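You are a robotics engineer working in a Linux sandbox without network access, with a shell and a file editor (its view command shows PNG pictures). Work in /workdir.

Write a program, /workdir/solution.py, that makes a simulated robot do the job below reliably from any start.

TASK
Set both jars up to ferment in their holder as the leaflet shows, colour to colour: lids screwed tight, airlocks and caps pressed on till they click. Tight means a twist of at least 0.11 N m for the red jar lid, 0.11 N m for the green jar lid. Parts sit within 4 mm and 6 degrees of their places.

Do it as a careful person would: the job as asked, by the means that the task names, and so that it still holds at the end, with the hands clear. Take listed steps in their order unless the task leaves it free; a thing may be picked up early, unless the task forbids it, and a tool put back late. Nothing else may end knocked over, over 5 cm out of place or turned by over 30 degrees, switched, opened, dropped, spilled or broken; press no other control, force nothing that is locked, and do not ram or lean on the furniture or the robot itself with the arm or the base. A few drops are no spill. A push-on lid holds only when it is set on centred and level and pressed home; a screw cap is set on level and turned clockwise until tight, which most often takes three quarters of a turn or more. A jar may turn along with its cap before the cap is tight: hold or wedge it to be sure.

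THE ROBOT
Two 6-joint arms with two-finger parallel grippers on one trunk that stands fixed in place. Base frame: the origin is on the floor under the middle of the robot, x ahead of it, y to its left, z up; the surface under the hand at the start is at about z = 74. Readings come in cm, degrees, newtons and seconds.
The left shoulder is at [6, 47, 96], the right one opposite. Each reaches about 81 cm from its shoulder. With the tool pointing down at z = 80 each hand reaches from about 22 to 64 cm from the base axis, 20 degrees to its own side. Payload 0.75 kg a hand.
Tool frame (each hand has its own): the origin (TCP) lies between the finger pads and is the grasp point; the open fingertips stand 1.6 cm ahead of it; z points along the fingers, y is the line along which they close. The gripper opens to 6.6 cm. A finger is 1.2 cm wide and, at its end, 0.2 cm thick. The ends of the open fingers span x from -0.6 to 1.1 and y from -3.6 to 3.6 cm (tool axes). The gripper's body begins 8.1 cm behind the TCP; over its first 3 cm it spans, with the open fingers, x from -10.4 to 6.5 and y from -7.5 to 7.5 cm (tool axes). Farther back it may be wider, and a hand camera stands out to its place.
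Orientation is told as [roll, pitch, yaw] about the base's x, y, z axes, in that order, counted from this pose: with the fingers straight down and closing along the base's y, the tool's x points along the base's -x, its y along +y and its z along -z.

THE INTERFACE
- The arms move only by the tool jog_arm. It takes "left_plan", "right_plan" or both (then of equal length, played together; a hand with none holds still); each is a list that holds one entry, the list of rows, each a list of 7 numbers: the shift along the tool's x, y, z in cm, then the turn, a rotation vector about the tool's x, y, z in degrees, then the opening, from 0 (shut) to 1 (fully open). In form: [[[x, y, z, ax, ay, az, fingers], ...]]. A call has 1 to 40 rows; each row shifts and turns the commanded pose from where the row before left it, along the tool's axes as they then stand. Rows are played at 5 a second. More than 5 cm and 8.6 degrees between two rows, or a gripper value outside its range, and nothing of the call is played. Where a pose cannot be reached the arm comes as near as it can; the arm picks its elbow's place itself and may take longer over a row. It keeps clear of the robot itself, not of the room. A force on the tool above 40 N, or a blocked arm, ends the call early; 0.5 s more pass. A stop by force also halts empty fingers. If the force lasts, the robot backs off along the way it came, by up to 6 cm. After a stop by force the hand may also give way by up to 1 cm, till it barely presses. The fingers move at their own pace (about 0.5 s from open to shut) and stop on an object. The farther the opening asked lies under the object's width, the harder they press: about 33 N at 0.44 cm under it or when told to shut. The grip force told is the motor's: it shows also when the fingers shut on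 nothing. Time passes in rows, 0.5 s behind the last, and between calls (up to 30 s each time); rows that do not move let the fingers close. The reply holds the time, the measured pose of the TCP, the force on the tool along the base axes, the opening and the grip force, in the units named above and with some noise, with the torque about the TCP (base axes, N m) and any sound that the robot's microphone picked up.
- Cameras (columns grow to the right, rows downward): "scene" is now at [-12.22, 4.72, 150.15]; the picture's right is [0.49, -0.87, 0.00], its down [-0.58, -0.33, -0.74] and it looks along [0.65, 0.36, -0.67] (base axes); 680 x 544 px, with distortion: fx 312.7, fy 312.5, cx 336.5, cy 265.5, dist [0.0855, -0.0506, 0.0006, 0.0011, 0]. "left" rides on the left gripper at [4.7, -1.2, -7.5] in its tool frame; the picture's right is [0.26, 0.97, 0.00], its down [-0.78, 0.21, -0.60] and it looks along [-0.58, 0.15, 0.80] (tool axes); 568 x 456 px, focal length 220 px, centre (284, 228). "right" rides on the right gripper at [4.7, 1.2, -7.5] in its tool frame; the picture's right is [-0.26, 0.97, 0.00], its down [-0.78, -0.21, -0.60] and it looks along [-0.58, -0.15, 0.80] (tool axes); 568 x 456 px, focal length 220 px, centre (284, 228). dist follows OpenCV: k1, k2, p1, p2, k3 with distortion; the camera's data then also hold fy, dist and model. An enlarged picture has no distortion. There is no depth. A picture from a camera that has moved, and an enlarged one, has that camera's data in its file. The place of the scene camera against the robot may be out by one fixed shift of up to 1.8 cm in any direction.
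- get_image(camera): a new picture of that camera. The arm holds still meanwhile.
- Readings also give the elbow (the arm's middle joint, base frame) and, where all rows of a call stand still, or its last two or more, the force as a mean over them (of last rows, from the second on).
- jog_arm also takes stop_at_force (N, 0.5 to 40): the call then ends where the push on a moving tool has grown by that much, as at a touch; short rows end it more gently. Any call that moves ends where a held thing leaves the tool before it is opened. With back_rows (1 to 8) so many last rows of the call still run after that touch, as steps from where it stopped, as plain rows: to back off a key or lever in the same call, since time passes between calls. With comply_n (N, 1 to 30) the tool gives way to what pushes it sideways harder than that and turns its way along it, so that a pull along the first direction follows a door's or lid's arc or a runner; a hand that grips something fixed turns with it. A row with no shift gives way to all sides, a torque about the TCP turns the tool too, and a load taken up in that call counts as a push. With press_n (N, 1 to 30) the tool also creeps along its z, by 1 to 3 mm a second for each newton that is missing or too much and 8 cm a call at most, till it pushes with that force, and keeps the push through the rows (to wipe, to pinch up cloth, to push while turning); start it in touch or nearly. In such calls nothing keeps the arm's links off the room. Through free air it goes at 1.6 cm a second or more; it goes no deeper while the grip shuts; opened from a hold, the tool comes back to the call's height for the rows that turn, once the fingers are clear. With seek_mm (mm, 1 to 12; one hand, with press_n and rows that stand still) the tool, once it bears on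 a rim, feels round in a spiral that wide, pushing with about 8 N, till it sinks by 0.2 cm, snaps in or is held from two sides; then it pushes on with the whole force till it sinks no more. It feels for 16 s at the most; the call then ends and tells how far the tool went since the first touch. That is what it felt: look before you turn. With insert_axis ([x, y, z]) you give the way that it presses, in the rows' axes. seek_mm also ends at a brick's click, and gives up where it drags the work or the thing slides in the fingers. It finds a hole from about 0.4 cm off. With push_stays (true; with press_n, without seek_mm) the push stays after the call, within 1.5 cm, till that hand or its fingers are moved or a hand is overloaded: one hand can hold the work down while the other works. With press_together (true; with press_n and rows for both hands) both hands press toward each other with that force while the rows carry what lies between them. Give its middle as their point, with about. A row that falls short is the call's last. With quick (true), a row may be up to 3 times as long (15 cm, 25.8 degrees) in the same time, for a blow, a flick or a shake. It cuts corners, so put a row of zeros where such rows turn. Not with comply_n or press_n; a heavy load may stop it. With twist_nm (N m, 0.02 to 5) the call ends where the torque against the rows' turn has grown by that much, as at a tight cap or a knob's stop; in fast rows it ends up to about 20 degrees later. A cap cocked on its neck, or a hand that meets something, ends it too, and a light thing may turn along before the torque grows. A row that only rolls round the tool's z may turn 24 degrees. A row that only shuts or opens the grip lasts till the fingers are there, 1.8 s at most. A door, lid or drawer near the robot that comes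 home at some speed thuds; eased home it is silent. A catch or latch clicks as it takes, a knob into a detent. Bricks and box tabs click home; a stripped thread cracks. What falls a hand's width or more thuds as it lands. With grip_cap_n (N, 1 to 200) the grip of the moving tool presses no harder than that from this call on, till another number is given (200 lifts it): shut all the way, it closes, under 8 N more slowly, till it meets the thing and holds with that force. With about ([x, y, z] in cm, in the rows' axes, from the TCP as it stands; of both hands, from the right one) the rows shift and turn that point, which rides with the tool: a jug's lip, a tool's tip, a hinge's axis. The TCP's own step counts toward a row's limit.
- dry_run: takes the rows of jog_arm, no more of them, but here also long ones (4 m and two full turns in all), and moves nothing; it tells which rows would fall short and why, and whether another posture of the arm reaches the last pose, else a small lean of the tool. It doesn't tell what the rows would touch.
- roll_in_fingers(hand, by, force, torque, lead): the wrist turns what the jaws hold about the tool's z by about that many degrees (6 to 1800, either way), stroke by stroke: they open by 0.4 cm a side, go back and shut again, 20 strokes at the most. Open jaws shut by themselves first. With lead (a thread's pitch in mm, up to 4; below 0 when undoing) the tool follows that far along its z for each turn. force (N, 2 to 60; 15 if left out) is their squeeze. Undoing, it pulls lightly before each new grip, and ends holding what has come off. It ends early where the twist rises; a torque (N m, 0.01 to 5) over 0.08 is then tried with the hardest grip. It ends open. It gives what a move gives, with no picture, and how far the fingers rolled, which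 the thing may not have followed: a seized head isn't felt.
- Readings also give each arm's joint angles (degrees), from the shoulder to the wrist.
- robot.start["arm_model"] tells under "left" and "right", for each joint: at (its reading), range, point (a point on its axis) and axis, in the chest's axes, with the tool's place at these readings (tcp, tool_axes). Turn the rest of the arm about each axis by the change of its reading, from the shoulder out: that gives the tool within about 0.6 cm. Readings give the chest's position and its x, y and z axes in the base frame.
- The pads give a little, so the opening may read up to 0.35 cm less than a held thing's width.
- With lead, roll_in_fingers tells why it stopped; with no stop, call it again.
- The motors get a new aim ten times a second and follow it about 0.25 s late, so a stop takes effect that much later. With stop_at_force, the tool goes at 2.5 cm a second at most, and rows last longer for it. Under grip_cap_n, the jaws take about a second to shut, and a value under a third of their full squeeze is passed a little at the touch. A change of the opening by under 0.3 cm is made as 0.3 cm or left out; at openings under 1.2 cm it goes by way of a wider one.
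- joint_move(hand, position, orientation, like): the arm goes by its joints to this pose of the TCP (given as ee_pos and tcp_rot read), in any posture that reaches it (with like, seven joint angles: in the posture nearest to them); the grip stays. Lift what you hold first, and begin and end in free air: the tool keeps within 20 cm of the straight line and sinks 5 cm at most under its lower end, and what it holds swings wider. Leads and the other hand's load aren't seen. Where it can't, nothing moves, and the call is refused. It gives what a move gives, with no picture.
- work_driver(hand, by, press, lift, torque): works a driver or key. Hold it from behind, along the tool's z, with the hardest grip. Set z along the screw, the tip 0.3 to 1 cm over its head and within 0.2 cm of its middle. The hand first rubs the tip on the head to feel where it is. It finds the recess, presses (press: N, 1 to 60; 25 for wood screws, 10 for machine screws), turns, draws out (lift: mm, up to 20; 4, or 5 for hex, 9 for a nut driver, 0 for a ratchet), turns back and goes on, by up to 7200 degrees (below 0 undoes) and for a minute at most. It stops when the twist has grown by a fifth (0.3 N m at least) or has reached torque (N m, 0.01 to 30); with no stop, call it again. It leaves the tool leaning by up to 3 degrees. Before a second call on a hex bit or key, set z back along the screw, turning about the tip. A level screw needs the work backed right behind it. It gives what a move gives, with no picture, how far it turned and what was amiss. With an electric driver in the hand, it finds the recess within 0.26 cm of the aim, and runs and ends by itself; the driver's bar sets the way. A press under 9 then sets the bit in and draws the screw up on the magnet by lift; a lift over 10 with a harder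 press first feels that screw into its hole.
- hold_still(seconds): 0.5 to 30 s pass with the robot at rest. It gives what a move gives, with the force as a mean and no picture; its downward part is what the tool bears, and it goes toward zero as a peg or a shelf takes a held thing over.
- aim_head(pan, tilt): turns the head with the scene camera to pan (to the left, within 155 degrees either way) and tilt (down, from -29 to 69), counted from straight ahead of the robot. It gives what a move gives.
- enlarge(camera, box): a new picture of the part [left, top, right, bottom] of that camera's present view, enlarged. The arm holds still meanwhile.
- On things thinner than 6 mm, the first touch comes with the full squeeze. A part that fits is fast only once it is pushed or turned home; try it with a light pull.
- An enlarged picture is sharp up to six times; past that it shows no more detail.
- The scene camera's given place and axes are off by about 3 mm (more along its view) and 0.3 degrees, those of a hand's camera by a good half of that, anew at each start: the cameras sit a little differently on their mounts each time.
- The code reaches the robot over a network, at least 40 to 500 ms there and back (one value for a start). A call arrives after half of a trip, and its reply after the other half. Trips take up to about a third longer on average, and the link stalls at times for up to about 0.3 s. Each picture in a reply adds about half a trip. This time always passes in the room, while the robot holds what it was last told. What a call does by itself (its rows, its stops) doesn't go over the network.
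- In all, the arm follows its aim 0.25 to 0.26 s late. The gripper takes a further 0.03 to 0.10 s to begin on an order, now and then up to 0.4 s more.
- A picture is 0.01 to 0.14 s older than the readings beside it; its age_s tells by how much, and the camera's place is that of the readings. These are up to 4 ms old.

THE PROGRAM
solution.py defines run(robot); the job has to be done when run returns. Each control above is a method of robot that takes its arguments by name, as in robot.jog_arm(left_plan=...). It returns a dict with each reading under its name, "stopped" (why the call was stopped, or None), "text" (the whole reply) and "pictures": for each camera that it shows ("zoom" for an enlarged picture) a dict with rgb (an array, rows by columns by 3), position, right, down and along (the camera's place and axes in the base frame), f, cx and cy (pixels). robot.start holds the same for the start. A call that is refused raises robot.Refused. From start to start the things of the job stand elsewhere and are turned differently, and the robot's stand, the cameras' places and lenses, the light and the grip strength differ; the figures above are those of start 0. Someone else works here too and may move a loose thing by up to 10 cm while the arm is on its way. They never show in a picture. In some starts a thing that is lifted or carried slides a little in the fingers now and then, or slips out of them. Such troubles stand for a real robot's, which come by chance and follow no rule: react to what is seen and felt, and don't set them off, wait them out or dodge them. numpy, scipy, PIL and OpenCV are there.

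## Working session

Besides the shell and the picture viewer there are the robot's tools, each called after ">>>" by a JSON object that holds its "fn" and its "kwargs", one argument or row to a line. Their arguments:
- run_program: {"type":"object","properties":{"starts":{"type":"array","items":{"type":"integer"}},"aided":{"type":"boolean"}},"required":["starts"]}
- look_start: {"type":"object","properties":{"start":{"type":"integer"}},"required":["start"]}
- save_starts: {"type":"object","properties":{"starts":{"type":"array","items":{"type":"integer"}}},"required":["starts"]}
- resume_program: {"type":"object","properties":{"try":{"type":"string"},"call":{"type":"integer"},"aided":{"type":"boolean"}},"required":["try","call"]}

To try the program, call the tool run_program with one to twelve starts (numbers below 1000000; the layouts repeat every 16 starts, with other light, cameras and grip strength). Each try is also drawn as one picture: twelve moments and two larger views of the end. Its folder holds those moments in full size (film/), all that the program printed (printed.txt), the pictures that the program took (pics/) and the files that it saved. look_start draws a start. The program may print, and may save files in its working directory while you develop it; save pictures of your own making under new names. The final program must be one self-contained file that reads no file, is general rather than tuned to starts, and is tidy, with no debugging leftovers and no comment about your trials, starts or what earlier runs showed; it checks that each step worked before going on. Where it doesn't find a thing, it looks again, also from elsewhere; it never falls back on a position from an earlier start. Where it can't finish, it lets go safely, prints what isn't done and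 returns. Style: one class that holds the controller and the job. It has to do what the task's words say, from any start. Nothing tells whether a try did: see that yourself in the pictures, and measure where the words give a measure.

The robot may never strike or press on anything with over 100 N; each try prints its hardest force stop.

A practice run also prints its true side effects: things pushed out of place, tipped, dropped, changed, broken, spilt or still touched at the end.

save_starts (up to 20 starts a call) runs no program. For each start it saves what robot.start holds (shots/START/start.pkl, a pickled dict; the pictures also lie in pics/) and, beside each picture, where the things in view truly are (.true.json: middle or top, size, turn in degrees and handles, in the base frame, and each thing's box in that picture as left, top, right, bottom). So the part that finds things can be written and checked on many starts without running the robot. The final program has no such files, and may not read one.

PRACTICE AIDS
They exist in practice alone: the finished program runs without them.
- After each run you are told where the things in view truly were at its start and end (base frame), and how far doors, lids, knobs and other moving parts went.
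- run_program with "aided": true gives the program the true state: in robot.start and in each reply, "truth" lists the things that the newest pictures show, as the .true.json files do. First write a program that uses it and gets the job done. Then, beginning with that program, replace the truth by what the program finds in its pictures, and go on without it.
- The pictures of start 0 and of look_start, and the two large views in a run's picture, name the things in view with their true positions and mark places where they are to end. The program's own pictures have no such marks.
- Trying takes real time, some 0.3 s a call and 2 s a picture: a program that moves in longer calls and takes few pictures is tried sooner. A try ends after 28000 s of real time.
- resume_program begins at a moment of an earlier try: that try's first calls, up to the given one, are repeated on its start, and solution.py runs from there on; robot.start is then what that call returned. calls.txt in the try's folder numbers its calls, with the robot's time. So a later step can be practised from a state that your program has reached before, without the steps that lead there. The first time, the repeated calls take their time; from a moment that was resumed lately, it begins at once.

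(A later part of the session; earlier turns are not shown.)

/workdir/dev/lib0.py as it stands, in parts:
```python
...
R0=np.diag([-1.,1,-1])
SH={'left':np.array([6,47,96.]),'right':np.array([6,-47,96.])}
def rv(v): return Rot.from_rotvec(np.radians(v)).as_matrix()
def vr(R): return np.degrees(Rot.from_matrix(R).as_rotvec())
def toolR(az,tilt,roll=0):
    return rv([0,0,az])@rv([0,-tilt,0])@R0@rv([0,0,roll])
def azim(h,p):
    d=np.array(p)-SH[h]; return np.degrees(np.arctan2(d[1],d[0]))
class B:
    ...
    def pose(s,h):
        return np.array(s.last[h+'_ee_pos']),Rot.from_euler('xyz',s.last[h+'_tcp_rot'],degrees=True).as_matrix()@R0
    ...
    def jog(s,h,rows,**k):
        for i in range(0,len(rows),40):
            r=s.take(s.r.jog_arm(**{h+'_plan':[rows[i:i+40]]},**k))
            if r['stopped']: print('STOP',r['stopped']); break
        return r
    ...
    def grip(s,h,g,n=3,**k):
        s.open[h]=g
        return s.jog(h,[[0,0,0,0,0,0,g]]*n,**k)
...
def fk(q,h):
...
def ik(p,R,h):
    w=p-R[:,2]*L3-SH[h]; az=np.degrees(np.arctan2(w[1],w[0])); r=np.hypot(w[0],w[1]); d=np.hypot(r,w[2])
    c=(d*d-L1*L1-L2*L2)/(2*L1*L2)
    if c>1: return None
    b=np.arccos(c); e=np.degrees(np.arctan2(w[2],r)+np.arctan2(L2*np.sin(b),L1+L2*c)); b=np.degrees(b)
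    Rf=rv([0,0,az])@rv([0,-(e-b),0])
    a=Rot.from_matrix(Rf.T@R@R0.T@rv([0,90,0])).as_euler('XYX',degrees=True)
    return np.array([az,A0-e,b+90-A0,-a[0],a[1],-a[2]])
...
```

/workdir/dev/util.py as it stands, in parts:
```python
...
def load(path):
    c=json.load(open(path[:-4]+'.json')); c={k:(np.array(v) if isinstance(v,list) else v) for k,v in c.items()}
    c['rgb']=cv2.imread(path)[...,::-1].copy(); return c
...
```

```bash
cd /workdir; cat dev/lib0.py; cat dev/util.py
```

```text
import numpy as np, cv2, pickle
from scipy.spatial.transform import Rotation as Rot
np.set_printoptions(precision=2,suppress=True,linewidth=200)
R0=np.diag([-1.,1,-1])
SH={'left':np.array([6,47,96.]),'right':np.array([6,-47,96.])}
def rv(v): return Rot.from_rotvec(np.radians(v)).as_matrix()
def vr(R): return np.degrees(Rot.from_matrix(R).as_rotvec())
def toolR(az,tilt,roll=0):
    return rv([0,0,az])@rv([0,-tilt,0])@R0@rv([0,0,roll])
def azim(h,p):
    d=np.array(p)-SH[h]; return np.degrees(np.arctan2(d[1],d[0]))
class B:
    def __init__(s,robot):
        s.r=robot; s.last=robot.start; s.open={'left':1.,'right':1.}; s.log=[]
    def take(s,r,tag=''):
        if 'left_ee_pos' in r: s.last=r
        return r
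    def pose(s,h):
        return np.array(s.last[h+'_ee_pos']),Rot.from_euler('xyz',s.last[h+'_tcp_rot'],degrees=True).as_matrix()@R0
    def rows(s,p0,Ra,p1,Rb,g,step=3,turn=7):
        w=vr(Ra.T@Rb); n=int(max(1,np.ceil(np.linalg.norm(p1-p0)/step),np.ceil(np.linalg.norm(w)/turn)))
        out=[];R=Ra
        for i in range(n):
            out.append([*map(float,R.T@(p1-p0)/n),*map(float,w/n),float(g)]); R=R@rv(w/n)
        return out
    def jog(s,h,rows,**k):
        for i in range(0,len(rows),40):
            r=s.take(s.r.jog_arm(**{h+'_plan':[rows[i:i+40]]},**k))
            if r['stopped']: print('STOP',r['stopped']); break
        return r
    def go(s,h,p,R=None,step=3,turn=7,**k):
        p0,Ra=s.pose(h)
        return s.jog(h,s.rows(p0,Ra,np.array(p,float),Ra if R is None else R,s.open[h],step,turn),**k)
    def grip(s,h,g,n=3,**k):
        s.open[h]=g
        return s.jog(h,[[0,0,0,0,0,0,g]]*n,**k)
    def show(s,h,tag=''):
        p,R=s.pose(h);l=s.last
        print(tag,'t',l['time_s'],'p',p,'rot',l[h+'_tcp_rot'],'F',l[h+'_ft_force'],'T',l[h+'_torque'],'op',l[h+'_opening'],l[h+'_finger_force'],'q',l[h+'_joint angles'])
    def pic(s,cam,tag='',box=None):
        r=s.take(s.r.get_image(camera=cam) if box is None else s.r.enlarge(camera=cam,box=box))
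        d={k:v for k,v in s.last.items() if k not in('pictures','arm_model')}
        p=dict(list(r['pictures'].values())[0]); d['pic']=p; d['cam']=cam; d['tag']=tag; d['truth']=r.get('truth'); s.log.append(d)
        return r
    def save(s):
        pickle.dump(s.log,open('log.pkl','wb'))
L1=np.hypot(30,6); L2=30.; L3=20.; A0=np.degrees(np.arctan2(30,6))
def fk(q,h):
    # q: az, j2, j4, j5, j6, j7 (az = azimuth of the arm's plane)
    e=A0-q[1]; f=e-(q[2]-(90-A0))
    Rz=rv([0,0,q[0]])
    el=SH[h]+Rz@rv([0,-e,0])@[L1,0,0]
    Rf=Rz@rv([0,-f,0]); w=el+Rf@[L2,0,0]
    R5=Rf@rv([-q[3],0,0]); R6=R5@rv([0,q[4],0]); R7=R6@rv([-q[5],0,0])
    R=R7@rv([0,-90,0])@R0
    p=w+R[:,2]*L3
    ax=[np.array([0,0,1.]),Rz[:,1],Rz[:,1],-Rf[:,0],R5[:,1],-R6[:,0]]
    pt=[SH[h],SH[h],el,w,w,w]
    J=np.array([np.r_[np.cross(a,p-o)*np.pi/180,a] for a,o in zip(ax,pt)]).T
    return p,R,J,el
def ik(p,R,h):
    w=p-R[:,2]*L3-SH[h]; az=np.degrees(np.arctan2(w[1],w[0])); r=np.hypot(w[0],w[1]); d=np.hypot(r,w[2])
    c=(d*d-L1*L1-L2*L2)/(2*L1*L2)
    if c>1: return None
    b=np.arccos(c); e=np.degrees(np.arctan2(w[2],r)+np.arctan2(L2*np.sin(b),L1+L2*c)); b=np.degrees(b)
    Rf=rv([0,0,az])@rv([0,-(e-b),0])
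    a=Rot.from_matrix(Rf.T@R@R0.T@rv([0,90,0])).as_euler('XYX',degrees=True)
    return np.array([az,A0-e,b+90-A0,-a[0],a[1],-a[2]])
def qread(d,h):
    q=np.array(d[h+'_joint angles'])[[0,1,3,4,5,6]]
    if h=='left': q[0]=-q[0]
    return q

class C(B):
    def __init__(s,robot):
        super().__init__(robot); s.cmd={h:s.pose(h) for h in SH}
    def q(s,h): return ik(*s.pose(h),h)
    def qc(s,h): return ik(*s.cmd[h],h)
    def to(s,h,p,R=None,step=3,turn=7,**k):
        p0,Ra=s.cmd[h]; R=Ra if R is None else R; p=np.array(p,float)
        s.cmd[h]=(p,R)
        return s.jog(h,s.rows(p0,Ra,p,R,s.open[h],step,turn),**k)
    def jm(s,h,p,R):
        e=Rot.from_matrix(R@R0).as_euler('xyz',degrees=True)
        r=s.take(s.r.joint_move(hand=h,position=[*map(float,p)],orientation=[*map(float,e)])); s.cmd[h]=(np.array(p,float),R); return r
    def rec(s,h,tag):
        d={k:v for k,v in s.last.items() if k not in('pictures','arm_model')}; d['tag']=tag; d['cmd']=s.cmd[h]; d['h']=h; s.log.append(d)
def proj(c,P):
    P=np.atleast_2d(P)-c['position']; z=P@c['along']; x=P@c['right']/z; y=P@c['down']/z
    if c.get('dist') is not None:
        k1,k2,p1,p2,k3=c['dist']; r2=x*x+y*y; g=1+k1*r2+k2*r2*r2+k3*r2**3
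        x,y=x*g+2*p1*x*y+p2*(r2+2*x*x), y*g+p1*(r2+2*y*y)+2*p2*x*y
    return np.c_[c['f']*x+c['cx'],c.get('fy',c['f'])*y+c['cy']]
CAM={'left':np.array([4.7,-1.2,-7.5]),'right':np.array([4.7,1.2,-7.5])}
CAX={'left':np.array([[.26,.97,0],[-.78,.21,-.6],[-.58,.15,.8]]),'right':np.array([[-.26,.97,0],[-.78,-.21,-.6],[-.58,-.15,.8]])}
def handcam(h,p,R):
    A=CAX[h]@R.T
    return dict(position=p+R@CAM[h],right=A[0],down=A[1],along=A[2],f=220.2,cx=284,cy=228)
def zbox(c,P,size,W=568,H=456):
    u=proj(c,P)[0]; d=(np.array(P)-c['position'])@c['along']; a=max(size/2/d*c['f'],H/12); b=a*W/H
    a=min(a,H/2);b=min(b,W/2)
    u=np.clip(u,[b,a],[W-b,H-a])
    return [int(round(x)) for x in (u[0]-b,u[1]-a,u[0]+b,u[1]+a)]
import numpy as np, cv2, pickle, json, glob
from scipy.spatial.transform import Rotation as Rot
np.set_printoptions(precision=2,suppress=True,linewidth=200)
def proj(c,P):
    P=np.atleast_2d(P)-c['position']; z=P@c['along']; x=P@c['right']/z; y=P@c['down']/z
    if c.get('dist') is not None:
        k1,k2,p1,p2,k3=c['dist']; r2=x*x+y*y; g=1+k1*r2+k2*r2*r2+k3*r2**3
        x,y=x*g+2*p1*x*y+p2*(r2+2*x*x), y*g+p1*(r2+2*y*y)+2*p2*x*y
    return np.c_[c['f']*x+c['cx'],c.get('fy',c['f'])*y+c['cy']]
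def sheet(ims,cols,path='/workdir/pics/a.png',size=None,rgb=True):
    if size is None: size=ims[0].shape[1::-1]
    ims=[cv2.resize(i,size,interpolation=cv2.INTER_AREA) if i.shape[1::-1]!=tuple(size) else i for i in ims]
    while len(ims)%cols: ims.append(ims[0]*0)
    S=np.vstack([np.hstack(ims[i:i+cols]) for i in range(0,len(ims),cols)])
    cv2.imwrite(path,S[...,::-1] if rgb else S)
def load(path):
    c=json.load(open(path[:-4]+'.json')); c={k:(np.array(v) if isinstance(v,list) else v) for k,v in c.items()}
    c['rgb']=cv2.imread(path)[...,::-1].copy(); return c
class Plot:
    def __init__(s,w,h,xl,yl,title=''):
        s.im=np.full((h,w,3),255,np.uint8); s.xl,s.yl,s.w,s.h=xl,yl,w,h
        s.line([xl[0],xl[1]],[0,0],(200,200,200),0); s.line([0,0],yl,(200,200,200),0)
        cv2.putText(s.im,f'{title} x{xl} y{yl}',(2,12),0,.4,(0,0,0))
    def line(s,x,y,c=(0,0,255),dot=2,join=True):
        P=np.c_[(np.array(x)-s.xl[0])/(s.xl[1]-s.xl[0])*s.w,(s.yl[1]-np.array(y))/(s.yl[1]-s.yl[0])*s.h].astype(np.int32)
        if join: cv2.polylines(s.im,[P],False,c,1,cv2.LINE_AA)
        if dot:
            for p in P: cv2.circle(s.im,tuple(map(int,p)),dot,c,-1)
```

```bash
cd /workdir; cat dev/fit0.py; cat dev/cal1.py
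```

```text
import numpy as np, cv2
from scipy.spatial.transform import Rotation as Rot
def rv(v): return Rot.from_rotvec(np.radians(v)).as_matrix()
def vr(R): return np.degrees(Rot.from_matrix(R).as_rotvec())
def unit(v): return v/np.linalg.norm(v,axis=-1,keepdims=True)
class View:
    def __init__(s,c,blur=1.0):
        s.C=np.array(c['position'],float); s.A=np.array([c['right'],c['down'],c['along']],float)
        s.f=c['f']; s.c=np.array([c['cx'],c['cy']],float); s.rgb=c['rgb']
        s.F=cv2.GaussianBlur(s.rgb.astype(np.float32),(0,0),blur); s.M=cv2.GaussianBlur(s.F,(0,0),6)+20
        s.mask=None
    def proj(s,P):
        X=(np.atleast_2d(P)-s.C)@s.A.T
        return s.f*X[:,:2]/X[:,2:]+s.c-OFF
    def jac(s,P):
        X=(P-s.C)@s.A.T
        return s.f/X[:,2,None,None]*(s.A[None,:2]-(X[:,:2]/X[:,2:])[:,:,None]*s.A[2])
OFF=0.5
def lathe(prof,rings,sides,E,n=72,opaque=True):
    # E: eye in the object's frame
    prof=np.array(prof,float); P=[];T=[];K=[]
    a=np.arange(n)*2*np.pi/n; c,s=np.cos(a),np.sin(a)
    for k,(r,z) in enumerate(rings):
        m=max(16,int(n*min(1,r/2.))); a=(np.arange(m)+.5)*2*np.pi/m; c,s=np.cos(a),np.sin(a)
        P.append(np.c_[r*c,r*s,z+0*c]); T.append(np.c_[-s,c,0*c]); K+= [k]*m
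    rho=np.hypot(E[0],E[1]); a0=np.arctan2(E[1],E[0])
    for k,i in enumerate(sides):
        (r0,z0),(r1,z1)=prof[i],prof[i+1]; sl=(r1-r0)/(z1-z0); cs=(r0+sl*(E[2]-z0))/rho
        if abs(cs)>.97: continue
        m=max(2,int(abs(z1-z0)*n/12)); t=(np.arange(m)+.5)/m
        for sg in(-1,1):
            a=a0+sg*np.arccos(cs); r=r0+(r1-r0)*t
            P.append(np.c_[r*np.cos(a),r*np.sin(a),z0+(z1-z0)*t]); T.append(np.tile([sl*np.cos(a),sl*np.sin(a),1],(m,1))); K+=[100+k]*m
    P=np.vstack(P);T=np.vstack(T);K=np.array(K)
    if opaque:
        S=P[:,None]+unit(E-P)[:,None]*np.array([.1,.2,.35,.5,.75,1,1.4,1.8,2.3,2.8,3.4,4,5,6,7.5])[None,:,None]
        ins=np.hypot(S[...,0],S[...,1])<np.interp(S[...,2],prof[:,1],prof[:,0],left=0,right=0)-.02
        ok=~ins.any(1); P,T,K=P[ok],T[ok],K[ok]
    return P,T,K
def seg(a,b,d=.4):
    a,b=np.array(a,float),np.array(b,float); m=max(2,int(np.linalg.norm(b-a)/d)); t=(np.arange(m)+.5)/m
    return a+(b-a)*t[:,None],np.tile(b-a,(m,1))
G=dict(
 jar=dict(prof=[(2.93,0),(2.93,9.0),(2.58,10.3),(2.58,11.52)],rings=[(2.58,11.52),(2.22,11.52)],sides=[0]),
 weight=dict(prof=[(2.05,0),(2.05,1.1),(.7,1.1),(.7,2.0),(.8,2.65),(.6,2.9)],rings=[(2.03,0),(2.05,1.1),(.8,2.65)],sides=[0]),
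 float=dict(prof=[(1,0),(1,3.18)],rings=[(1,0.05),(1,3.18)],sides=[0]),
 lid=dict(prof=[(2.92,0),(2.92,1.6),(2.83,1.76),(1.09,1.76),(1.09,2.88)],rings=[(2.91,0.04),(2.83,1.75),(1.09,1.77),(1.09,2.87),(.51,2.88)],sides=[0,3]),
 cap=dict(prof=[(2,0.1),(2,1.3)],rings=[(2,0.12),(2,1.3)],sides=[0]),
 airlock=dict(prof=[(.36,0),(.5,.2),(.5,1.4),(.9,1.4),(1.66,2.15),(1.66,2.45),(1.6,2.45),(1.6,6.8)],rings=[(.38,.03),(.9,1.4),(1.66,2.15),(1.66,2.45),(1.6,6.8)],sides=[1,3,6]))
HOLE=[5.5,0.,3.05]
def outline(kind,E):
    if kind in G: return lathe(**G[kind],E=E)
    L,W,H=(10.5,5,3) if kind=='holder' else (6,2.5,2)
    c=[(-L,-W,H),(L,-W,H),(L,W,H),(-L,W,H)]; S=[seg(c[i],c[i-3]) for i in range(4)]
    P=[x[0] for x in S];T=[x[1] for x in S];K=[np.full(len(x[0]),i) for i,x in enumerate(S)]
    if kind=='holder':
        a=np.arange(60)*np.pi/30
        for sg in(-1,1):
            P.append(np.c_[sg*HOLE[0]+HOLE[2]*np.cos(a),HOLE[1]+HOLE[2]*np.sin(a),3+0*a]);T.append(np.c_[-np.sin(a),np.cos(a),0*a]);K.append(np.full(60,5+(sg>0)))
    return np.vstack(P),np.vstack(T),np.concatenate(K)
def edges(v,things):
    P=[];T=[];K=[]
    for j,(kind,p,R) in enumerate(things):
        a,b,k=outline(kind,R.T@(v.C-p)); P.append(a@R.T+p);T.append(b@R.T);K.append(k+1000*j)
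    P=np.vstack(P);T=np.vstack(T);K=np.concatenate(K)
    ok=(P-v.C)@v.A[2]>1; P,T,K=P[ok],T[ok],K[ok]
    u=v.proj(P); h,w=v.F.shape[:2]
    ok=(u>3).all(1)&(u<[w-4,h-4]).all(1)
    if v.mask is not None: ok[ok]&=~v.mask[u[ok,1].astype(int),u[ok,0].astype(int)]
    P,T,K,u=P[ok],T[ok],K[ok],u[ok]
    J=v.jac(P); t=unit(np.einsum('nij,nj->ni',J,T)); n=np.c_[t[:,1],-t[:,0]]
    return P,K,u,n,np.einsum('ni,nij->nj',n,J)
def profile(v,u,n,rng,step=.5):
    d=np.arange(-rng-1,rng+1.01,step); t=np.c_[-n[:,1],n[:,0]]; F=0
    for o in(-1.5,0,1.5):
        U=(u+o*t)[:,None]+n[:,None]*d[None,:,None]; U=U.astype(np.float32)
        F=F+cv2.remap(v.F,U[...,0],U[...,1],cv2.INTER_LINEAR,borderMode=cv2.BORDER_REPLICATE)/3
    k=int(1/step)
    U=(u[:,None]+n[:,None]*d[None,k:-k,None]).astype(np.float32)
    g=(F[:,2*k:]-F[:,:-2*k])/cv2.remap(v.M,U[...,0],U[...,1],cv2.INTER_LINEAR,borderMode=cv2.BORDER_REPLICATE)
    return d[k:-k],np.linalg.norm(g@np.array([[1/3,1.5,0],[1/3,-1.5,1],[1/3,0,-1]],np.float32),axis=2)
def peaks(d,S,sig):
    pk=np.zeros_like(S,bool); pk[:,1:-1]=(S[:,1:-1]>=S[:,:-2])&(S[:,1:-1]>S[:,2:])
    sc=np.where(pk,np.minimum(S,.3)*np.exp(-.5*(d/sig)**2),0); i=np.clip(sc.argmax(1),1,len(d)-2); r=np.arange(len(S))
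    a,b,c=S[r,i-1],S[r,i],S[r,i+1]
    return d[i]+(d[1]-d[0])*np.clip(.5*(a-c)/np.minimum(a-2*b+c,-1e-6),-1,1),np.where(sc.max(1)>0,b,0)
def fit(v,things,sig,pivot,ranges=(12,8,5,3,2,2,1.5),search=0,seed=0):
    sig=np.array(sig,float); Rt=np.eye(3); tt=np.zeros(3); pivot=np.array(pivot,float)
    cur=lambda:[(k,Rt@(p-pivot)+pivot+tt,Rt@R) for k,p,R in things]
    rng=np.random.default_rng(seed)
    for it,rg in enumerate([None]*bool(search)+list(ranges)):
        P,K,u,n,J=edges(v,cur()); J=np.c_[J,np.cross(P-pivot-tt,J)*np.pi/180]
        if rg is None:
            d,S=profile(v,u,n,search,1.); S=np.minimum(S,.25); mu=np.zeros(6); sd=sig.copy(); Cv=np.diag(sig**2)
            for bl in(6,4,3,2,1.5,1):
                Sb=cv2.GaussianBlur(S,(0,1),bl) if False else cv2.sepFilter2D(S,-1,cv2.getGaussianKernel(int(6*bl)|1,bl),np.ones(1))
                X=rng.multivariate_normal(mu,Cv,3000); i=np.clip(np.round(X@J.T-d[0]).astype(int),0,len(d)-1)
                sc=Sb[np.arange(len(u)),i].mean(1); X=X[np.argsort(-sc)[:40]]; mu=X[:10].mean(0); Cv=np.cov(X.T)*1.2+np.diag(sig**2)*1e-5
            x=mu
        else:
            d,S=profile(v,u,n,int(2*rg+1)); e,g=peaks(d,S,rg); w0=np.clip(g/.1,0,1); x=np.zeros(6); x0=np.r_[tt,vr(Rt)]
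            for k in range(6):
                w=w0/(1+((e-J@x)/(rg/3))**2)/4
                x=np.linalg.solve((J.T*w)@J+np.diag(1/sig**2),(J.T*w)@e-x0/sig**2)
        tt=tt+x[:3]; Rt=rv(x[3:])@Rt
    r=e-J@x
    return cur(),tt,Rt,dict(u=u,n=n,e=r,K=K,w=w0,J=J,good=np.mean((abs(r)<1)&(g>.03)))
def draw(v,info,scale=1):
    im=cv2.resize(v.rgb,None,fx=scale,fy=scale,interpolation=cv2.INTER_CUBIC)
    for u,n,e in zip(info['u'],info['n'],info['e']):
        cv2.circle(im,tuple(int(round(x*16)) for x in (u+.5)*scale-.5),12,(0,255,255) if abs(e)<1 else (255,0,255),-1,cv2.LINE_AA,4)
    return im
def kind(n):
    return {'jar holder':'holder','beet jar':'jar','bean jar':'jar','glass weight':'weight','airlock float':'float','drying block':'block'}.get(n) or ('lid' if n.endswith('jar lid') else 'cap' if n.endswith('cap') else 'airlock' if n.endswith('airlock') else None)
HT=dict(holder=3,jar=11.5,weight=2.9,float=3.2,block=2,lid=2.9,cap=1.3,airlock=6.8)
def things(truth):
    out=[]
    for t in truth:
        k=kind(t['name'])
        if k is None or t['tilt']>0: continue
        out.append((k,np.r_[t['centre'][:2],t['foot_top_z'][0]],rv([0,0,t['yaw']])))
    return out
import sys; sys.path.insert(0,'dev')
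from util import *
import fit0
from fit0 import *
from lib0 import qread,R0,fk,ik
def fmask(v):
    m=(cv2.GaussianBlur(v.rgb,(0,0),1).max(2)<55).astype(np.uint8); m=cv2.morphologyEx(m,cv2.MORPH_OPEN,np.ones((3,3)))
    n,l=cv2.connectedComponents(m); k=[i for i in np.unique(l[-60:]) if i]
    return cv2.dilate(np.isin(l,k).astype(np.uint8),np.ones((9,9)))>0
def pose(d,h): return np.array(d[h+'_ee_pos']),Rot.from_euler('xyz',d[h+'_tcp_rot'],degrees=True).as_matrix()@R0
def handerr(d,T,h='left'):
    v=View(d['pic']); v.mask=fmask(v); p,R=pose(d,h)
    cur,tt,Rt,info=fit(v,T,[.5]*3+[1.5]*3,p,search=30,ranges=(4,3,2,2,1.5,1.5))
    J=info['J']; w=info['w']*(abs(info['e'])<1); cov=np.linalg.inv((J.T*w)@J*2+np.eye(6)*.1)
    return -Rt.T@tt,Rt.T,info,v,np.sqrt(np.diag(cov))
if __name__=='__main__':
  for run in('004','006'):
    L=pickle.load(open(f'runs/{run}_start0/log.pkl','rb')); T=things(L[-1]['truth'] if run=='004' else L[0]['truth'])
    for i,d in enumerate(L):
        if d['cam']!='left' or d['pic']['f']>230 or d['tag']=='shut': continue
        try: t,Re,info,v,sd=handerr(d,T)
        except Exception: continue
        q=qread(d,'left'); Rz=rv([0,0,q[0]])
        print(run,i,q.round(0),'dp(r,t,z)',Rz.T@t,'dw',Rz.T@vr(Re),'good %.2f'%info['good'],len(info['e']),'sd %.2f %.2f'%(sd[:3].max(),sd[3:].max()))
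```

```bash
cd /workdir; cat dev/cal5.py; cat dev/cal4.py; cat dev/cal3.py; sed -n '104,200p' solution.py; cat shots/0/pics/000_scene.true.json | head -c 1500
```

```text
import sys; sys.path.insert(0,'dev')
from cal4 import *
from scipy.optimize import least_squares
def model(th,r,h,tau):
    p,R,J,el=fk(r['q']+th[:6]+np.r_[0,th[18:23]*tau[1:]],h); B=rv(th[15:18]); p=B@(p-SH[h])+SH[h]+th[12:15]; R=B@R
    c=p+R@(CAM[h]+th[6:9]); R=R@rv(th[9:12]); p=c-R@CAM[h]
    return np.r_[r['p']+r['t']-p,vr(r['Re']@r['R']@R.T)],J
for key,res in out.items():
    h=key[1]; res=[r for r in res if r['good']>.45]; D=[design(r,h) for r in res]
    Wh=[np.linalg.cholesky(np.linalg.inv(np.linalg.inv(r['H'])+np.diag([.03]*3+[.05]*3)**2+(d[0]*np.array([.1,.05,.05,.2,.2,.2])**2)@d[0].T)).T for r,d in zip(res,D)]
    for name,bt,br,fl in(('off',1e-4,1e-4,1e-4),('base t',1,1e-4,1e-4),('base tr',1,1,1e-4),('all',1,1,.3)):
        pr=np.r_[[3]*6,[.17]*3,[.2]*3,[bt]*3,[br]*3,[fl]*5]
        o=least_squares(lambda z:np.r_[np.concatenate([w@model(z*pr,r,h,d[2])[0] for w,r,d in zip(Wh,res,D)]),z],np.zeros(23),loss='soft_l1',f_scale=2,max_nfev=12); th=o.x*pr
        E=np.array([model(th,r,h,d[2])[0] for r,d in zip(res,D)]); dq=np.array([np.linalg.solve(d[0],e) for d,e in zip(D,E)])
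        print(key,name,'cost %.0f'%o.cost,'off',th[:6].round(1),'base',th[12:18].round(1),'flex',th[18:21],'| mm %.2f deg %.2f'%(10*np.median(np.linalg.norm(E[:,:3],axis=1)),np.median(np.linalg.norm(E[:,3:],axis=1))),'dq',1.48*np.median(abs(dq),0))
import sys; sys.path.insert(0,'dev')
from cal1 import *
from lib0 import SH,CAM
out=pickle.load(open('dev/cal3.pkl','rb'))
def design(r,h):
    p,R,J,el=fk(r['q'],h); w=p-20*R[:,2]
    # gravity torque proxies
    ms=[(el*.5+SH[h]*.5,.8),(el*.5+w*.5,.9),(w+R[:,2]*8-R[:,0]*1,.75)]
    pts=[SH[h],SH[h],el,w,w,w]; first=[0,0,1,2,2,2]
    tau=np.array([sum(J[3:,j]@np.cross(c-pts[j],[0,0,-9.81*m])/100 for c,m in ms[first[j]:]) for j in range(6)])
    c=R@CAM[h]
    M=np.zeros((6,6)); M[:3,:3]=R; M[3:,3:]=R; M[:3,3:]=np.array([np.cross(R[:,k],-c) for k in range(3)]).T*np.pi/180
    return J,M,tau
if __name__=='__main__':
  for key,res in out.items():
    h=key[1]; res=[r for r in res if r['good']>.45]
    for mode in(0,1):
        X=[];Y=[];W=[]
        for r in res:
            J,M,tau=design(r,h); X.append(np.c_[J,M,J[:,1:]*tau[1:]*mode]); Y.append(np.r_[r['t'],vr(r['Re'])])
            W.append(np.linalg.inv(np.linalg.inv(r['H'])+np.diag([.03]*3+[.05]*3)**2+(J*np.array([.1,.05,.05,.2,.2,.2])**2)@J.T))
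        pr=np.r_[[2]*6,[.17]*3,[.2]*3,[.3,.3,1,1,1]]; w=np.ones(len(X))
        for it in range(8):
            A=np.diag(1/pr**2)+sum(k*x.T@m@x for k,x,m in zip(w,X,W)); th=np.linalg.solve(A,sum(k*x.T@m@y for k,x,m,y in zip(w,X,W,Y)))
            E=np.array([y-x@th for x,y in zip(X,Y)]); w=1/(1+np.array([e@m@e for e,m in zip(E,W)])/15)
        dq=np.array([np.linalg.solve(x[:,:6],e) for x,e in zip(X,E)])
        print(key,'off',th[:6],'cam',th[6:12],'flex',th[12:],'| res mm %.2f deg %.2f'%(10*np.median(np.linalg.norm(E[:,:3],axis=1)),np.median(np.linalg.norm(E[:,3:],axis=1))),'dq',1.48*np.median(abs(dq),0))
    if key==(2,'left'):
        for r,d in zip(res,dq): print('   ',r['q'].round(0),d,design(r,h)[2])
import sys; sys.path.insert(0,'dev')
from cal1 import *
out={}
for s in (2,3,13,8):
    L=pickle.load(open(f'runs/007_start{s}/log.pkl','rb')); T=things(L[0]['truth'])
    for h in('left','right'):
        res=[]
        for d in L:
            if d['cam']!=h: continue
            v=View(d['pic']); v.mask=fmask(v); p,R=pose(d,h); best=None
            for seed in range(3):
                try: cur,tt,Rt,info=fit(v,T,[.7]*3+[2.5]*3,p,search=45,ranges=(4,3,2,2,1.5,1.5),seed=seed)
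                except Exception: continue
                if best is None or info['good']>best[3]['good']: best=cur,tt,Rt,info
                if info['good']>.7: break
            if best is None: continue
            cur,tt,Rt,info=best
            J=info['J']; w=info['w']*(abs(info['e'])<1); H=(J.T*w)@J*2+np.eye(6)*.1
            res.append(dict(q=ik(p,R,h),p=p,R=R,t=-Rt.T@tt,Re=Rt.T,H=H,good=info['good'],F=d[h+'_ft_force'],T=d[h+'_torque']))
        out[s,h]=res; print(s,h,np.array([r['good'] for r in res]))
pickle.dump(out,open('dev/cal3.pkl','wb'))
def run(robot):
    b=C(robot); rng=np.random.default_rng(int(robot.start['left_ee_pos'][0]*100))
    for h in SH:
        b.to(h,b.cmd[h][0]*[1,1,0]+[0,0,106]); 
    park={'left':[25,60,106],'right':[25,-50,106]}
    for h in SH: b.to(h,park[h],toolR(azim(h,park[h]),0))
    b.pic('scene','scene')
    for h in SH:
        n=0
        while n<22:
            p=np.array([rng.uniform(30,48),rng.uniform(0,42) if h=='left' else rng.uniform(-22,8),rng.uniform(94,100)])
            R=toolR(azim(h,p)+rng.uniform(-60,60),rng.uniform(0,40))
            if rng.random()<.3: R=toolR(azim(h,p),0,rng.uniform(-150,150))
            q=ik(p,R,h)
            if q is None or q[2]<30 or q[4]<15 or abs(q[3])>80: continue
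            c=handcam(h,p,R); u=proj(c,[t['centre'] for t in robot.start['truth']])
            if np.sum((u[:,0]>20)&(u[:,0]<550)&(u[:,1]>10)&(u[:,1]<170))<3: continue
            try: b.jm(h,p,R)
            except robot.Refused as e: print(e); continue
            b.pic(h,'cal'); n+=1
        b.jm(h,park[h],toolR(azim(h,park[h]),0))
    b.save()
{"time_s": 0.0, "things": [{"name": "jar holder", "centre": [44.5, 27.3, 75.5], "size": [21.0, 10.0, 3.0], "yaw": -4.0, "tilt": 0, "foot_top_z": [74.0, 77.0], "box": [327, 286, 391, 355]}, {"name": "beet jar", "centre": [51.8, 39.1, 79.7], "size": [5.9, 5.9, 11.5], "yaw": -13.0, "tilt": 0, "foot_top_z": [74.0, 85.5], "box": [328, 261, 347, 296]}, {"name": "glass weight", "centre": [32.9, 43.2, 75.4], "size": [4.1, 4.1, 2.9], "yaw": 143.0, "tilt": 0, "foot_top_z": [74.0, 76.9], "box": [288, 320, 302, 333]}, {"name": "airlock float", "centre": [38.7, 13.2, 75.6], "size": [2.0, 2.0, 3.2], "yaw": 77.0, "tilt": 0, "foot_top_z": [74.0, 77.2], "box": [394, 346, 403, 359]}, {"name": "bean jar", "centre": [56.4, 54.3, 79.7], "size": [5.9, 5.9, 11.5], "yaw": 40.0, "tilt": 0, "foot_top_z": [74.0, 85.5], "box": [296, 238, 315, 273]}, {"name": "glass weight", "centre": [40.5, 46.8, 75.4], "size": [4.1, 4.1, 2.9], "yaw": 112.0, "tilt": 0, "foot_top_z": [74.0, 76.9], "box": [293, 298, 306, 310]}, {"name": "airlock float", "centre": [49.3, 4.3, 75.6], "size": [2.0, 2.0, 3.2], "yaw": -167.0, "tilt": 0, "foot_top_z": [74.0, 77.2], "box": [438, 332, 448, 344]}, {"name": "red jar lid", "centre": [51.3, 11.2, 75.4], "size": [5.9, 5.9, 2.9], "yaw": -27.0, "tilt": 0, "foot_top_z": [74.0, 76.9], "box": [410, 314, 431, 334]}, {"name": "red airlock", "centre": [42.4, -5.7, 75.6], "size": [3.3, 3.3, 6.8], "yaw": -78.0, "tilt": 90, "foot_top_z": [73.6, 77.6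], "box": [469, 362, 485, 391]}, {"name": "red 
```

View /workdir/start0/pics/000_scene.png

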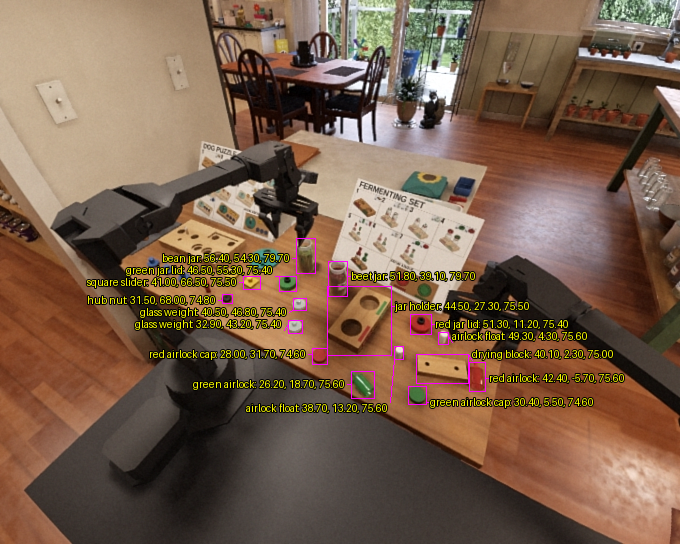

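```bash
cd /workdir; cat > dev/stiff.py <<'E'
import sys; sys.path.insert(0,'dev')
from lib0 import *
X=[];Y=[]
for run in('005_start0','005_start1'):
    L=pickle.load(open(f'runs/{run}/log.pkl','rb'))
    for d in L:
        if 'cmd' not in d: continue
        h=d['h']; p=np.array(d[h+'_ee_pos']); R=Rot.from_euler('xyz',d[h+'_tcp_rot'],degrees=True).as_matrix()@R0
        q=ik(p,R,h); qc=ik(*d['cmd'],h)
        if qc is None: continue
        J=fk(q,h)[2]; F=np.array(d.get(h+'_mean force',d[h+'_ft_force'])); T=np.array(d[h+'_torque'])
        tau=J[:3].T@F*180/np.pi/100+J[3:].T@T
        X.append(np.r_[q-qc]);Y.append(np.r_[tau,q])
    X=np.array(X);Y=np.array(Y); print(run,len(X))
    for j in range(6):
        A=np.c_[X[:,j],np.ones(len(X))]; c=np.linalg.lstsq(A,Y[:,j],rcond=None)[0]; print(j,'k Nm/rad %.0f'%(c[0]*57.3),'c %.2f'%c[1],'res %.3f'%np.std(A@c-Y[:,j]),'range',X[:,j].min().round(2),X[:,j].max().round(2),Y[:,j].min().round(2),Y[:,j].max().round(2))
    X=[];Y=[]
print(L[5]['text'])
E
python3 dev/stiff.py; python3 - <<'E'
import json
for s in range(16):
    T=json.load(open(f'/workdir/shots/{s}/pics/000_scene.true.json'))['things']
    print(s,[(t['name'][:7],t['centre'],t['size'],t['yaw']) for t in T if 'leaf' in t['name']])
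print([(t['name'],t['centre'],t['size']) for t in T])
E
```

```text
005_start0 192
0 k Nm/rad 29 c 0.01 res 0.295 range -0.43 0.37 -0.87 0.86
1 k Nm/rad -4 c 0.26 res 0.592 range -0.25 3.13 -1.47 1.73
2 k Nm/rad 151 c -0.83 res 0.870 range -0.57 1.32 -2.76 2.4
3 k Nm/rad 2 c -0.00 res 0.087 range -0.52 0.75 -0.26 0.24
4 k Nm/rad -99 c 0.18 res 0.814 range -0.64 0.87 -2.23 1.99
5 k Nm/rad 4 c -0.00 res 0.027 range -0.68 0.68 -0.08 0.08
005_start1 192
0 k Nm/rad 29 c -0.03 res 0.267 range -0.4 0.32 -0.7 0.71
1 k Nm/rad -7 c 0.35 res 0.615 range -0.44 3.34 -1.51 1.66
2 k Nm/rad 162 c -0.99 res 0.927 range -0.66 1.36 -2.85 2.54
3 k Nm/rad 1 c 0.01 res 0.077 range -0.44 0.66 -0.17 0.2
4 k Nm/rad -121 c 0.09 res 0.940 range -0.58 0.68 -2.54 2.14
5 k Nm/rad 2 c -0.00 res 0.027 range -0.59 0.68 -0.08 0.06
time_s: 11.8
left_ee_pos: [30.15, 29.88, 91.66]
left_tcp_rot: [-0.9, 1.5, -33.1]
left_ft_force: [-4.3, 1.3, -1.2]
left_torque: [-0.06, -0.12, -0.04]
left_opening: 6.6
left_finger_force: 0.2
left_joint angles: [34.7, -3.7, 0.0, 123.1, 1.1, 62.2, 1.0]
left_elbow: [9.29, 44.71, 126.31]
right_ee_pos: [35.04, -29.96, 99.74]
right_tcp_rot: [-0.4, 1.2, 0.0]
right_ft_force: [1.6, 1.1, -0.6]
right_torque: [-0.02, 0.02, -0.02]
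right_opening: 6.6
right_finger_force: 0.1
right_joint angles: [30.3, -2.1, 0.0, 104.6, 0.2, 78.8, 30.1]
right_elbow: [10.21, -44.6, 126.21]
left joints allow a turn about the tool's z of: [170.0, -170.0]
chest position: [-0.01, 0.01, 95.99]
chest axes: [[1.0, 0.0, 0.0], [0.0, 1.0, 0.0], [0.0, 0.0, 1.0]]
head pan, tilt: [12.7, 53.2]
0 []
1 []
2 []
3 []
4 []
5 [('leaflet', [73.0, 12.7, 87.3], [42.0, 19.3, 26.5], -86.0)]
6 []
7 []
8 []
9 []
10 [('leaflet', [65.9, 10.0, 87.3], [42.0, 19.3, 26.5], -90.0)]
11 [('leaflet', [73.1, 6.5, 87.3], [42.0, 19.3, 26.5], -88.0)]
12 [('leaflet', [72.2, 16.4, 87.3], [42.0, 19.3, 26.5], -86.0)]
13 []
14 [('leaflet', [71.7, 12.6, 87.3], [42.0, 19.3, 26.5], -84.0)]
15 [('leaflet', [76.5, 16.2, 87.3], [42.0, 19.3, 26.5], -93.0)]
[('jar holder', [51.7, 10.9, 75.5], [21.0, 10.0, 3.0]), ('beet jar', [50.9, 32.0, 79.7], [5.9, 5.9, 11.5]), ('glass weight', [33.3, 45.1, 75.4], [4.1, 4.1, 2.9]), ('airlock float', [38.8, -14.9, 75.6], [2.0, 2.0, 3.2]), ('bean jar', [74.7, 43.2, 79.7], [5.9, 5.9, 11.5]), ('glass weight', [58.6, 41.0, 75.4], [4.1, 4.1, 2.9]), ('airlock float', [38.8, -9.1, 75.6], [2.0, 2.0, 3.2]), ('red jar lid', [37.3, 31.9, 75.4], [5.9, 5.9, 2.9]), ('red airlock', [62.5, 29.7, 75.6], [3.3, 3.3, 6.8]), ('red airlock cap', [34.2, 10.3, 74.6], [4.0, 4.0, 1.3]), ('green jar lid', [41.1, 47.3, 75.4], [5.9, 5.9, 2.9]), ('green airlock', [48.1, -7.1, 75.6], [3.3, 3.3, 6.8]), ('green airlock cap', [46.6, -16.9, 74.6], [4.0, 4.0, 1.3]), ('drying block', [58.0, -7.5, 75.0], [12.0, 5.0, 2.0]), ('leaflet', [76.5, 16.2, 87.3], [42.0, 19.3, 26.5])]
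```

```bash
cd /workdir
cat > dev/lib1.py <<'E'
class M(B):
    def __init__(s,robot):
        super().__init__(robot)
        s.aim={h:s.q(h) for h in SH}; s.want={h:s.q(h) for h in SH}; s.way={h:np.ones(6) for h in SH}
        s.extra={h:np.zeros((2,6)) for h in SH}; s.off={h:np.zeros(6) for h in SH}
    def q(s,h): return ik(*s.pose(h),h)
    def lag(s,h,q,way):
        p,R,J,el=fk(q,h); w=p-20*R[:,2]
        r=lambda x:np.dot((x-SH[h])[:2],[np.cos(np.radians(q[0])),np.sin(np.radians(q[0]))])
        tau=.0981*(.8*r(el)/2+.9*(r(el)+r(w))/2+.75*r(w+8*R[:,2]))
        plus=np.array([-.14,.085*tau-.37,-.1,-.08,-.1,-.08]); minus=np.array([.14,.285*tau+.52,.78,.08,.2,.08])
        return np.where(way>0,plus+s.extra[h][0],minus+s.extra[h][1])
    def send(s,h,Q,step=4,turn=8,**k):
        rows=[]; p0,Ra=fk(s.aim[h],h)[:2]
        for q in Q:
            p1,Rb=fk(q,h)[:2]; rows+=s.rows(p0,Ra,p1,Rb,s.open[h],step,turn); p0,Ra=p1,Rb
        s.aim[h]=np.array(Q[-1]); return s.jog(h,rows,**k)
    def glide(s,h,Q,learn=True,rest=0,**k):
        out=[]; prev=s.q(h); q0=prev; way=s.way[h]
        for q in Q:
            d=q-prev; way=np.where(abs(d)>.06,np.sign(d),way); prev=np.where(abs(d)>.06,q,prev)
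            out.append(q-s.lag(h,q,way))
        s.way[h]=way; s.want[h]=Q[-1]; r=s.send(h,out+out[-1:]*rest,**k); q=s.q(h); e=q-Q[-1]
        if learn:
            m=(q-q0)*way>.08
            s.extra[h][0]+=np.where(m&(way>0),e,0)*learn; s.extra[h][1]+=np.where(m&(way<0),e,0)*learn
        return e
    def line(s,h,p,R=None,step=1.5,turn=4,**k):
        p0,Ra=fk(s.want[h],h)[:2]; R=Ra if R is None else R; p=np.array(p,float); w=vr(Ra.T@R)
        n=int(max(1,np.ceil(np.linalg.norm(p-p0)/step),np.ceil(np.linalg.norm(w)/turn)))
        Q=[ik(p0+(p-p0)*t,Ra@rv(w*t),h) for t in np.arange(1,n+1)/n]
        s.glide(h,Q,**k); a,b=s.pose(h); return np.r_[a-p,vr(b@R.T)]
E
cat > dev/e1.py <<'E'
def run(robot):
    b=M(robot); h='left'
    b.grip(h,0)
    for P,t in(([44.5,27.3],30),([44.5,27.3],5),([58,47],30)):
        az=azim(h,[*P,0]); R=toolR(az,t); top=77 if P[0]<50 else 74
        print('hover',b.line(h,[*P,95],R,step=3,turn=7))
        print('hover',b.line(h,[*P,top+6],R))
        for rest in (0,2):
          print('hover',b.line(h,[*P,top+8],R),b.line(h,[*P,top+6],R))
          for z in np.arange(5.6,2.5,-.4):
            e=b.line(h,[*P,top+z],R,learn=.7,rest=rest); print(rest,'%.1f'%z,e,b.q(h)-b.want[h],b.last[h+'_ft_force'])
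        for z in np.r_[2.4:0:-.3,0:-7:-.7]:
            e=b.line(h,[*P,top+z],R,learn=False,rest=3); q=b.q(h); F=np.array(b.last.get(h+'_mean force',b.last[h+'_ft_force'])); J=fk(q,h)[2]
            print('push %.1f'%z,b.pose(h)[0],'dq',q-b.aim[h],'F',F,'T',b.last[h+'_torque'],'tau',J[:3].T@F*.573)
            if b.last['stopped'] or F[2]>30: break
        print('up',b.line(h,[*P,top+4],R,learn=False),b.line(h,[*P,95],R))
E
cat > dev/mk.sh <<'E'
#!/bin/bash
cd /workdir; cat dev/lib0.py dev/lib1.py "$@" > solution.py
E
chmod +x dev/mk.sh; dev/mk.sh dev/e1.py
```

```text
(no output)
```

>>> {"fn": "run_program", "kwargs": {
  "starts": [0],
  "aided": true
}}

```text
start 0: the program ran to its end; ended at 158 s after 95 calls; force stops 2, the hardest at 40 N; side effects: none; picture: runs/008_start0/film.png
truly, at the start (base frame, cm): jar holder middle [44.5, 27.3, 75.5], turned -4.0 degrees; beet jar middle [51.8, 39.1, 79.7], turned -13.0 degrees; glass weight middle [32.9, 43.2, 75.4], turned 143.0 degrees; airlock float middle [38.7, 13.2, 75.6], turned 77.0 degrees; bean jar middle [56.4, 54.3, 79.7], turned 40.0 degrees; glass weight middle [40.5, 46.8, 75.4], turned 112.0 degrees; airlock float middle [49.3, 4.3, 75.6], turned -167.0 degrees; red jar lid middle [51.3, 11.2, 75.4], turned -27.0 degrees; red airlock middle [42.4, -5.7, 75.6], turned -78.0 degrees; red airlock cap middle [28.0, 31.7, 74.6], turned 139.0 degrees; green jar lid middle [46.5, 55.3, 75.4], turned 165.0 degrees; green airlock middle [26.2, 18.7, 75.6], turned 67.0 degrees; green airlock cap middle [30.4, 5.5, 74.6], turned 119.0 degrees; drying block middle [40.1, 2.3, 75.0], turned -71.0 degrees; square slider middle [41.0, 66.5, 75.5], turned -96.0 degrees; hub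 nut middle [31.5, 68.0, 74.8], turned 0.0 degrees
truly, at the end (base frame, cm): jar holder middle [44.5, 27.3, 75.5], turned -4.0 degrees; beet jar middle [51.1, 39.0, 79.8], turned -2.0 degrees; glass weight middle [32.9, 43.2, 75.4], turned 143.0 degrees; airlock float middle [38.7, 13.2, 75.6], turned 77.0 degrees; bean jar middle [56.7, 54.5, 79.8], turned 35.0 degrees; glass weight middle [40.5, 46.8, 75.4], turned 112.0 degrees; airlock float middle [49.3, 4.3, 75.6], turned -167.0 degrees; red jar lid middle [51.3, 11.2, 75.4], turned -27.0 degrees; red airlock middle [42.4, -5.7, 75.6], turned -78.0 degrees; red airlock cap middle [28.0, 31.7, 74.6], turned 139.0 degrees; green jar lid middle [46.5, 55.3, 75.4], turned 165.0 degrees; green airlock middle [26.2, 18.7, 75.6], turned 67.0 degrees; green airlock cap middle [30.4, 5.5, 74.6], turned 119.0 degrees; drying block middle [40.1, 2.3, 75.0], turned -71.0 degrees; leaflet middle [71.0, 26.3, 87.3], turned -98.0 degrees; spinner lid middle [53.0, 70.0, 75.2], turned -65.0 degrees
up [ 0.68 -0.54 -2.3  -1.09 -2.14 -0.  ] [-0.23 -0.11 -3.66 -0.46 -0.89 -0.  ]
hover [ 2.27 -0.56  0.33 -1.06 -6.5  -0.21]
hover [-0.27 -0.01 -0.27 -1.69  1.36  1.57]
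hover [ 1.13 -0.24 -0.27 -0.78  0.4   0.05] [-0.1   0.06 -0.06 -0.26 -0.3   0.35]
0 5.6 [ 1.22  0.24  0.56  0.01 -1.5   0.8 ] [ 0.13  0.64 -2.06 -1.41 -0.07  1.94] [-4.4, 3.2, 20.3]
0 5.2 [ 0.17  0.08  0.86 -0.25 -0.9   0.65] [ 0.06 -1.07  0.23 -0.34 -0.06  0.97] [1.6, 2.5, 9.5]
0 4.8 [ 1.    0.09  1.27 -0.75 -1.61  1.04] [ 0.17 -0.63 -1.4   0.86  0.43  0.3 ] [-6.5, 4.7, 27.1]
0 4.4 [ 1.23  0.19  1.71 -0.82 -2.31  1.28] [ 0.27 -1.03 -1.45  0.81  0.17  0.5 ] [-8.0, 4.1, 35.0]
STOP stopped in row 1 (left hand): the force on the tool passed its limit at 40 N (the readings are from after the stop); the commanded pose is now the measured one
0 4.0 [ 1.37  0.3   2.22 -0.47 -2.71  1.39] [ 0.25 -1.6  -1.51 -0.82  0.41  2.02] [-1.5, 0.6, 3.1]
0 3.6 [ 1.5   0.29  2.71 -0.39 -3.11  1.14] [ 0.27 -2.16 -1.52 -0.56  0.58  1.49] [-2.4, -0.2, 3.1]
0 3.2 [ 1.78  0.27  3.28 -0.06 -4.    0.55] [ 0.25 -2.69 -1.54 -0.47  0.23  0.75] [-4.9, -0.5, 6.5]
0 2.8 [ 2.06  0.29  3.74  0.48 -4.4  -0.28] [ 0.27 -3.01 -1.94 -0.56  0.54 -0.16] [-7.3, -0.6, 11.2]
hover [ 0.76  0.4   4.54 -0.36 -5.4   0.93] [ 0.73  0.31  0.8  -0.42 -1.7   0.54]
2 5.6 [ 0.15  0.25  0.15 -0.88  0.89  1.01] [ 0.47  0.16 -1.13  1.76  1.87 -0.78] [-5.5, 0.2, 1.2]
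2 5.2 [ 0.67  0.29  0.5  -1.02 -0.72  1.79] [ 0.38  0.1  -1.21  0.68  0.39  1.08] [-5.3, 0.8, 2.1]
2 4.8 [ 0.92  0.15  0.76 -0.76 -1.41  0.94] [ 0.28 -0.04 -1.32  1.37 -0.05 -0.38] [-4.7, -0.7, 2.7]
2 4.4 [ 1.06 -0.15  0.82 -0.68 -1.41  0.59] [-0.07  0.06 -1.69  1.07  0.22 -0.12] [-4.4, 1.2, 3.9]
2 4.0 [ 1.29 -0.06  1.14 -0.25 -2.1   0.35] [-0.06 -0.19 -1.73  0.   -0.18  0.48] [-2.9, -0.4, 6.2]
2 3.6 [ 1.49  0.04  1.57  0.25 -2.5  -0.04] [-0.04 -0.58 -1.93 -1.03  0.01  0.87] [-7.3, -0.6, 9.9]
2 3.2 [ 1.79 -0.08  2.02  0.08 -3.1  -0.25] [-0.08 -0.89 -2.23  0.11  0.02 -0.29] [-7.8, -2.1, 15.9]
2 2.8 [ 2.17 -0.24  2.41  0.78 -3.81 -1.47] [-0.27 -1.03 -2.65 -0.19 -0.13 -1.25] [-9.4, -2.0, 21.1]
push 2.4 [60.63 46.77 79.24] dq [-0.08 -4.76 -3.47  0.59 -5.45  0.24] F [-11.17  -2.04  28.06] T [1.78, 0.55, 0.61] tau [ -1.14 -13.46  -4.88   0.07  -1.34  -0.  ]
push 2.1 [60.78 46.78 79.29] dq [-0.06 -5.08 -3.67  0.8  -5.14 -0.14] F [-11.05  -1.79  30.44] T [1.91, 0.86, 0.58] tau [ -1.   -14.83  -5.74   0.06  -1.65  -0.  ]
up [ 1.43 -0.1   1.09  0.33 -2.   -0.69] [-1.62  0.42 -0.95 -0.18  0.5   0.3 ]
```

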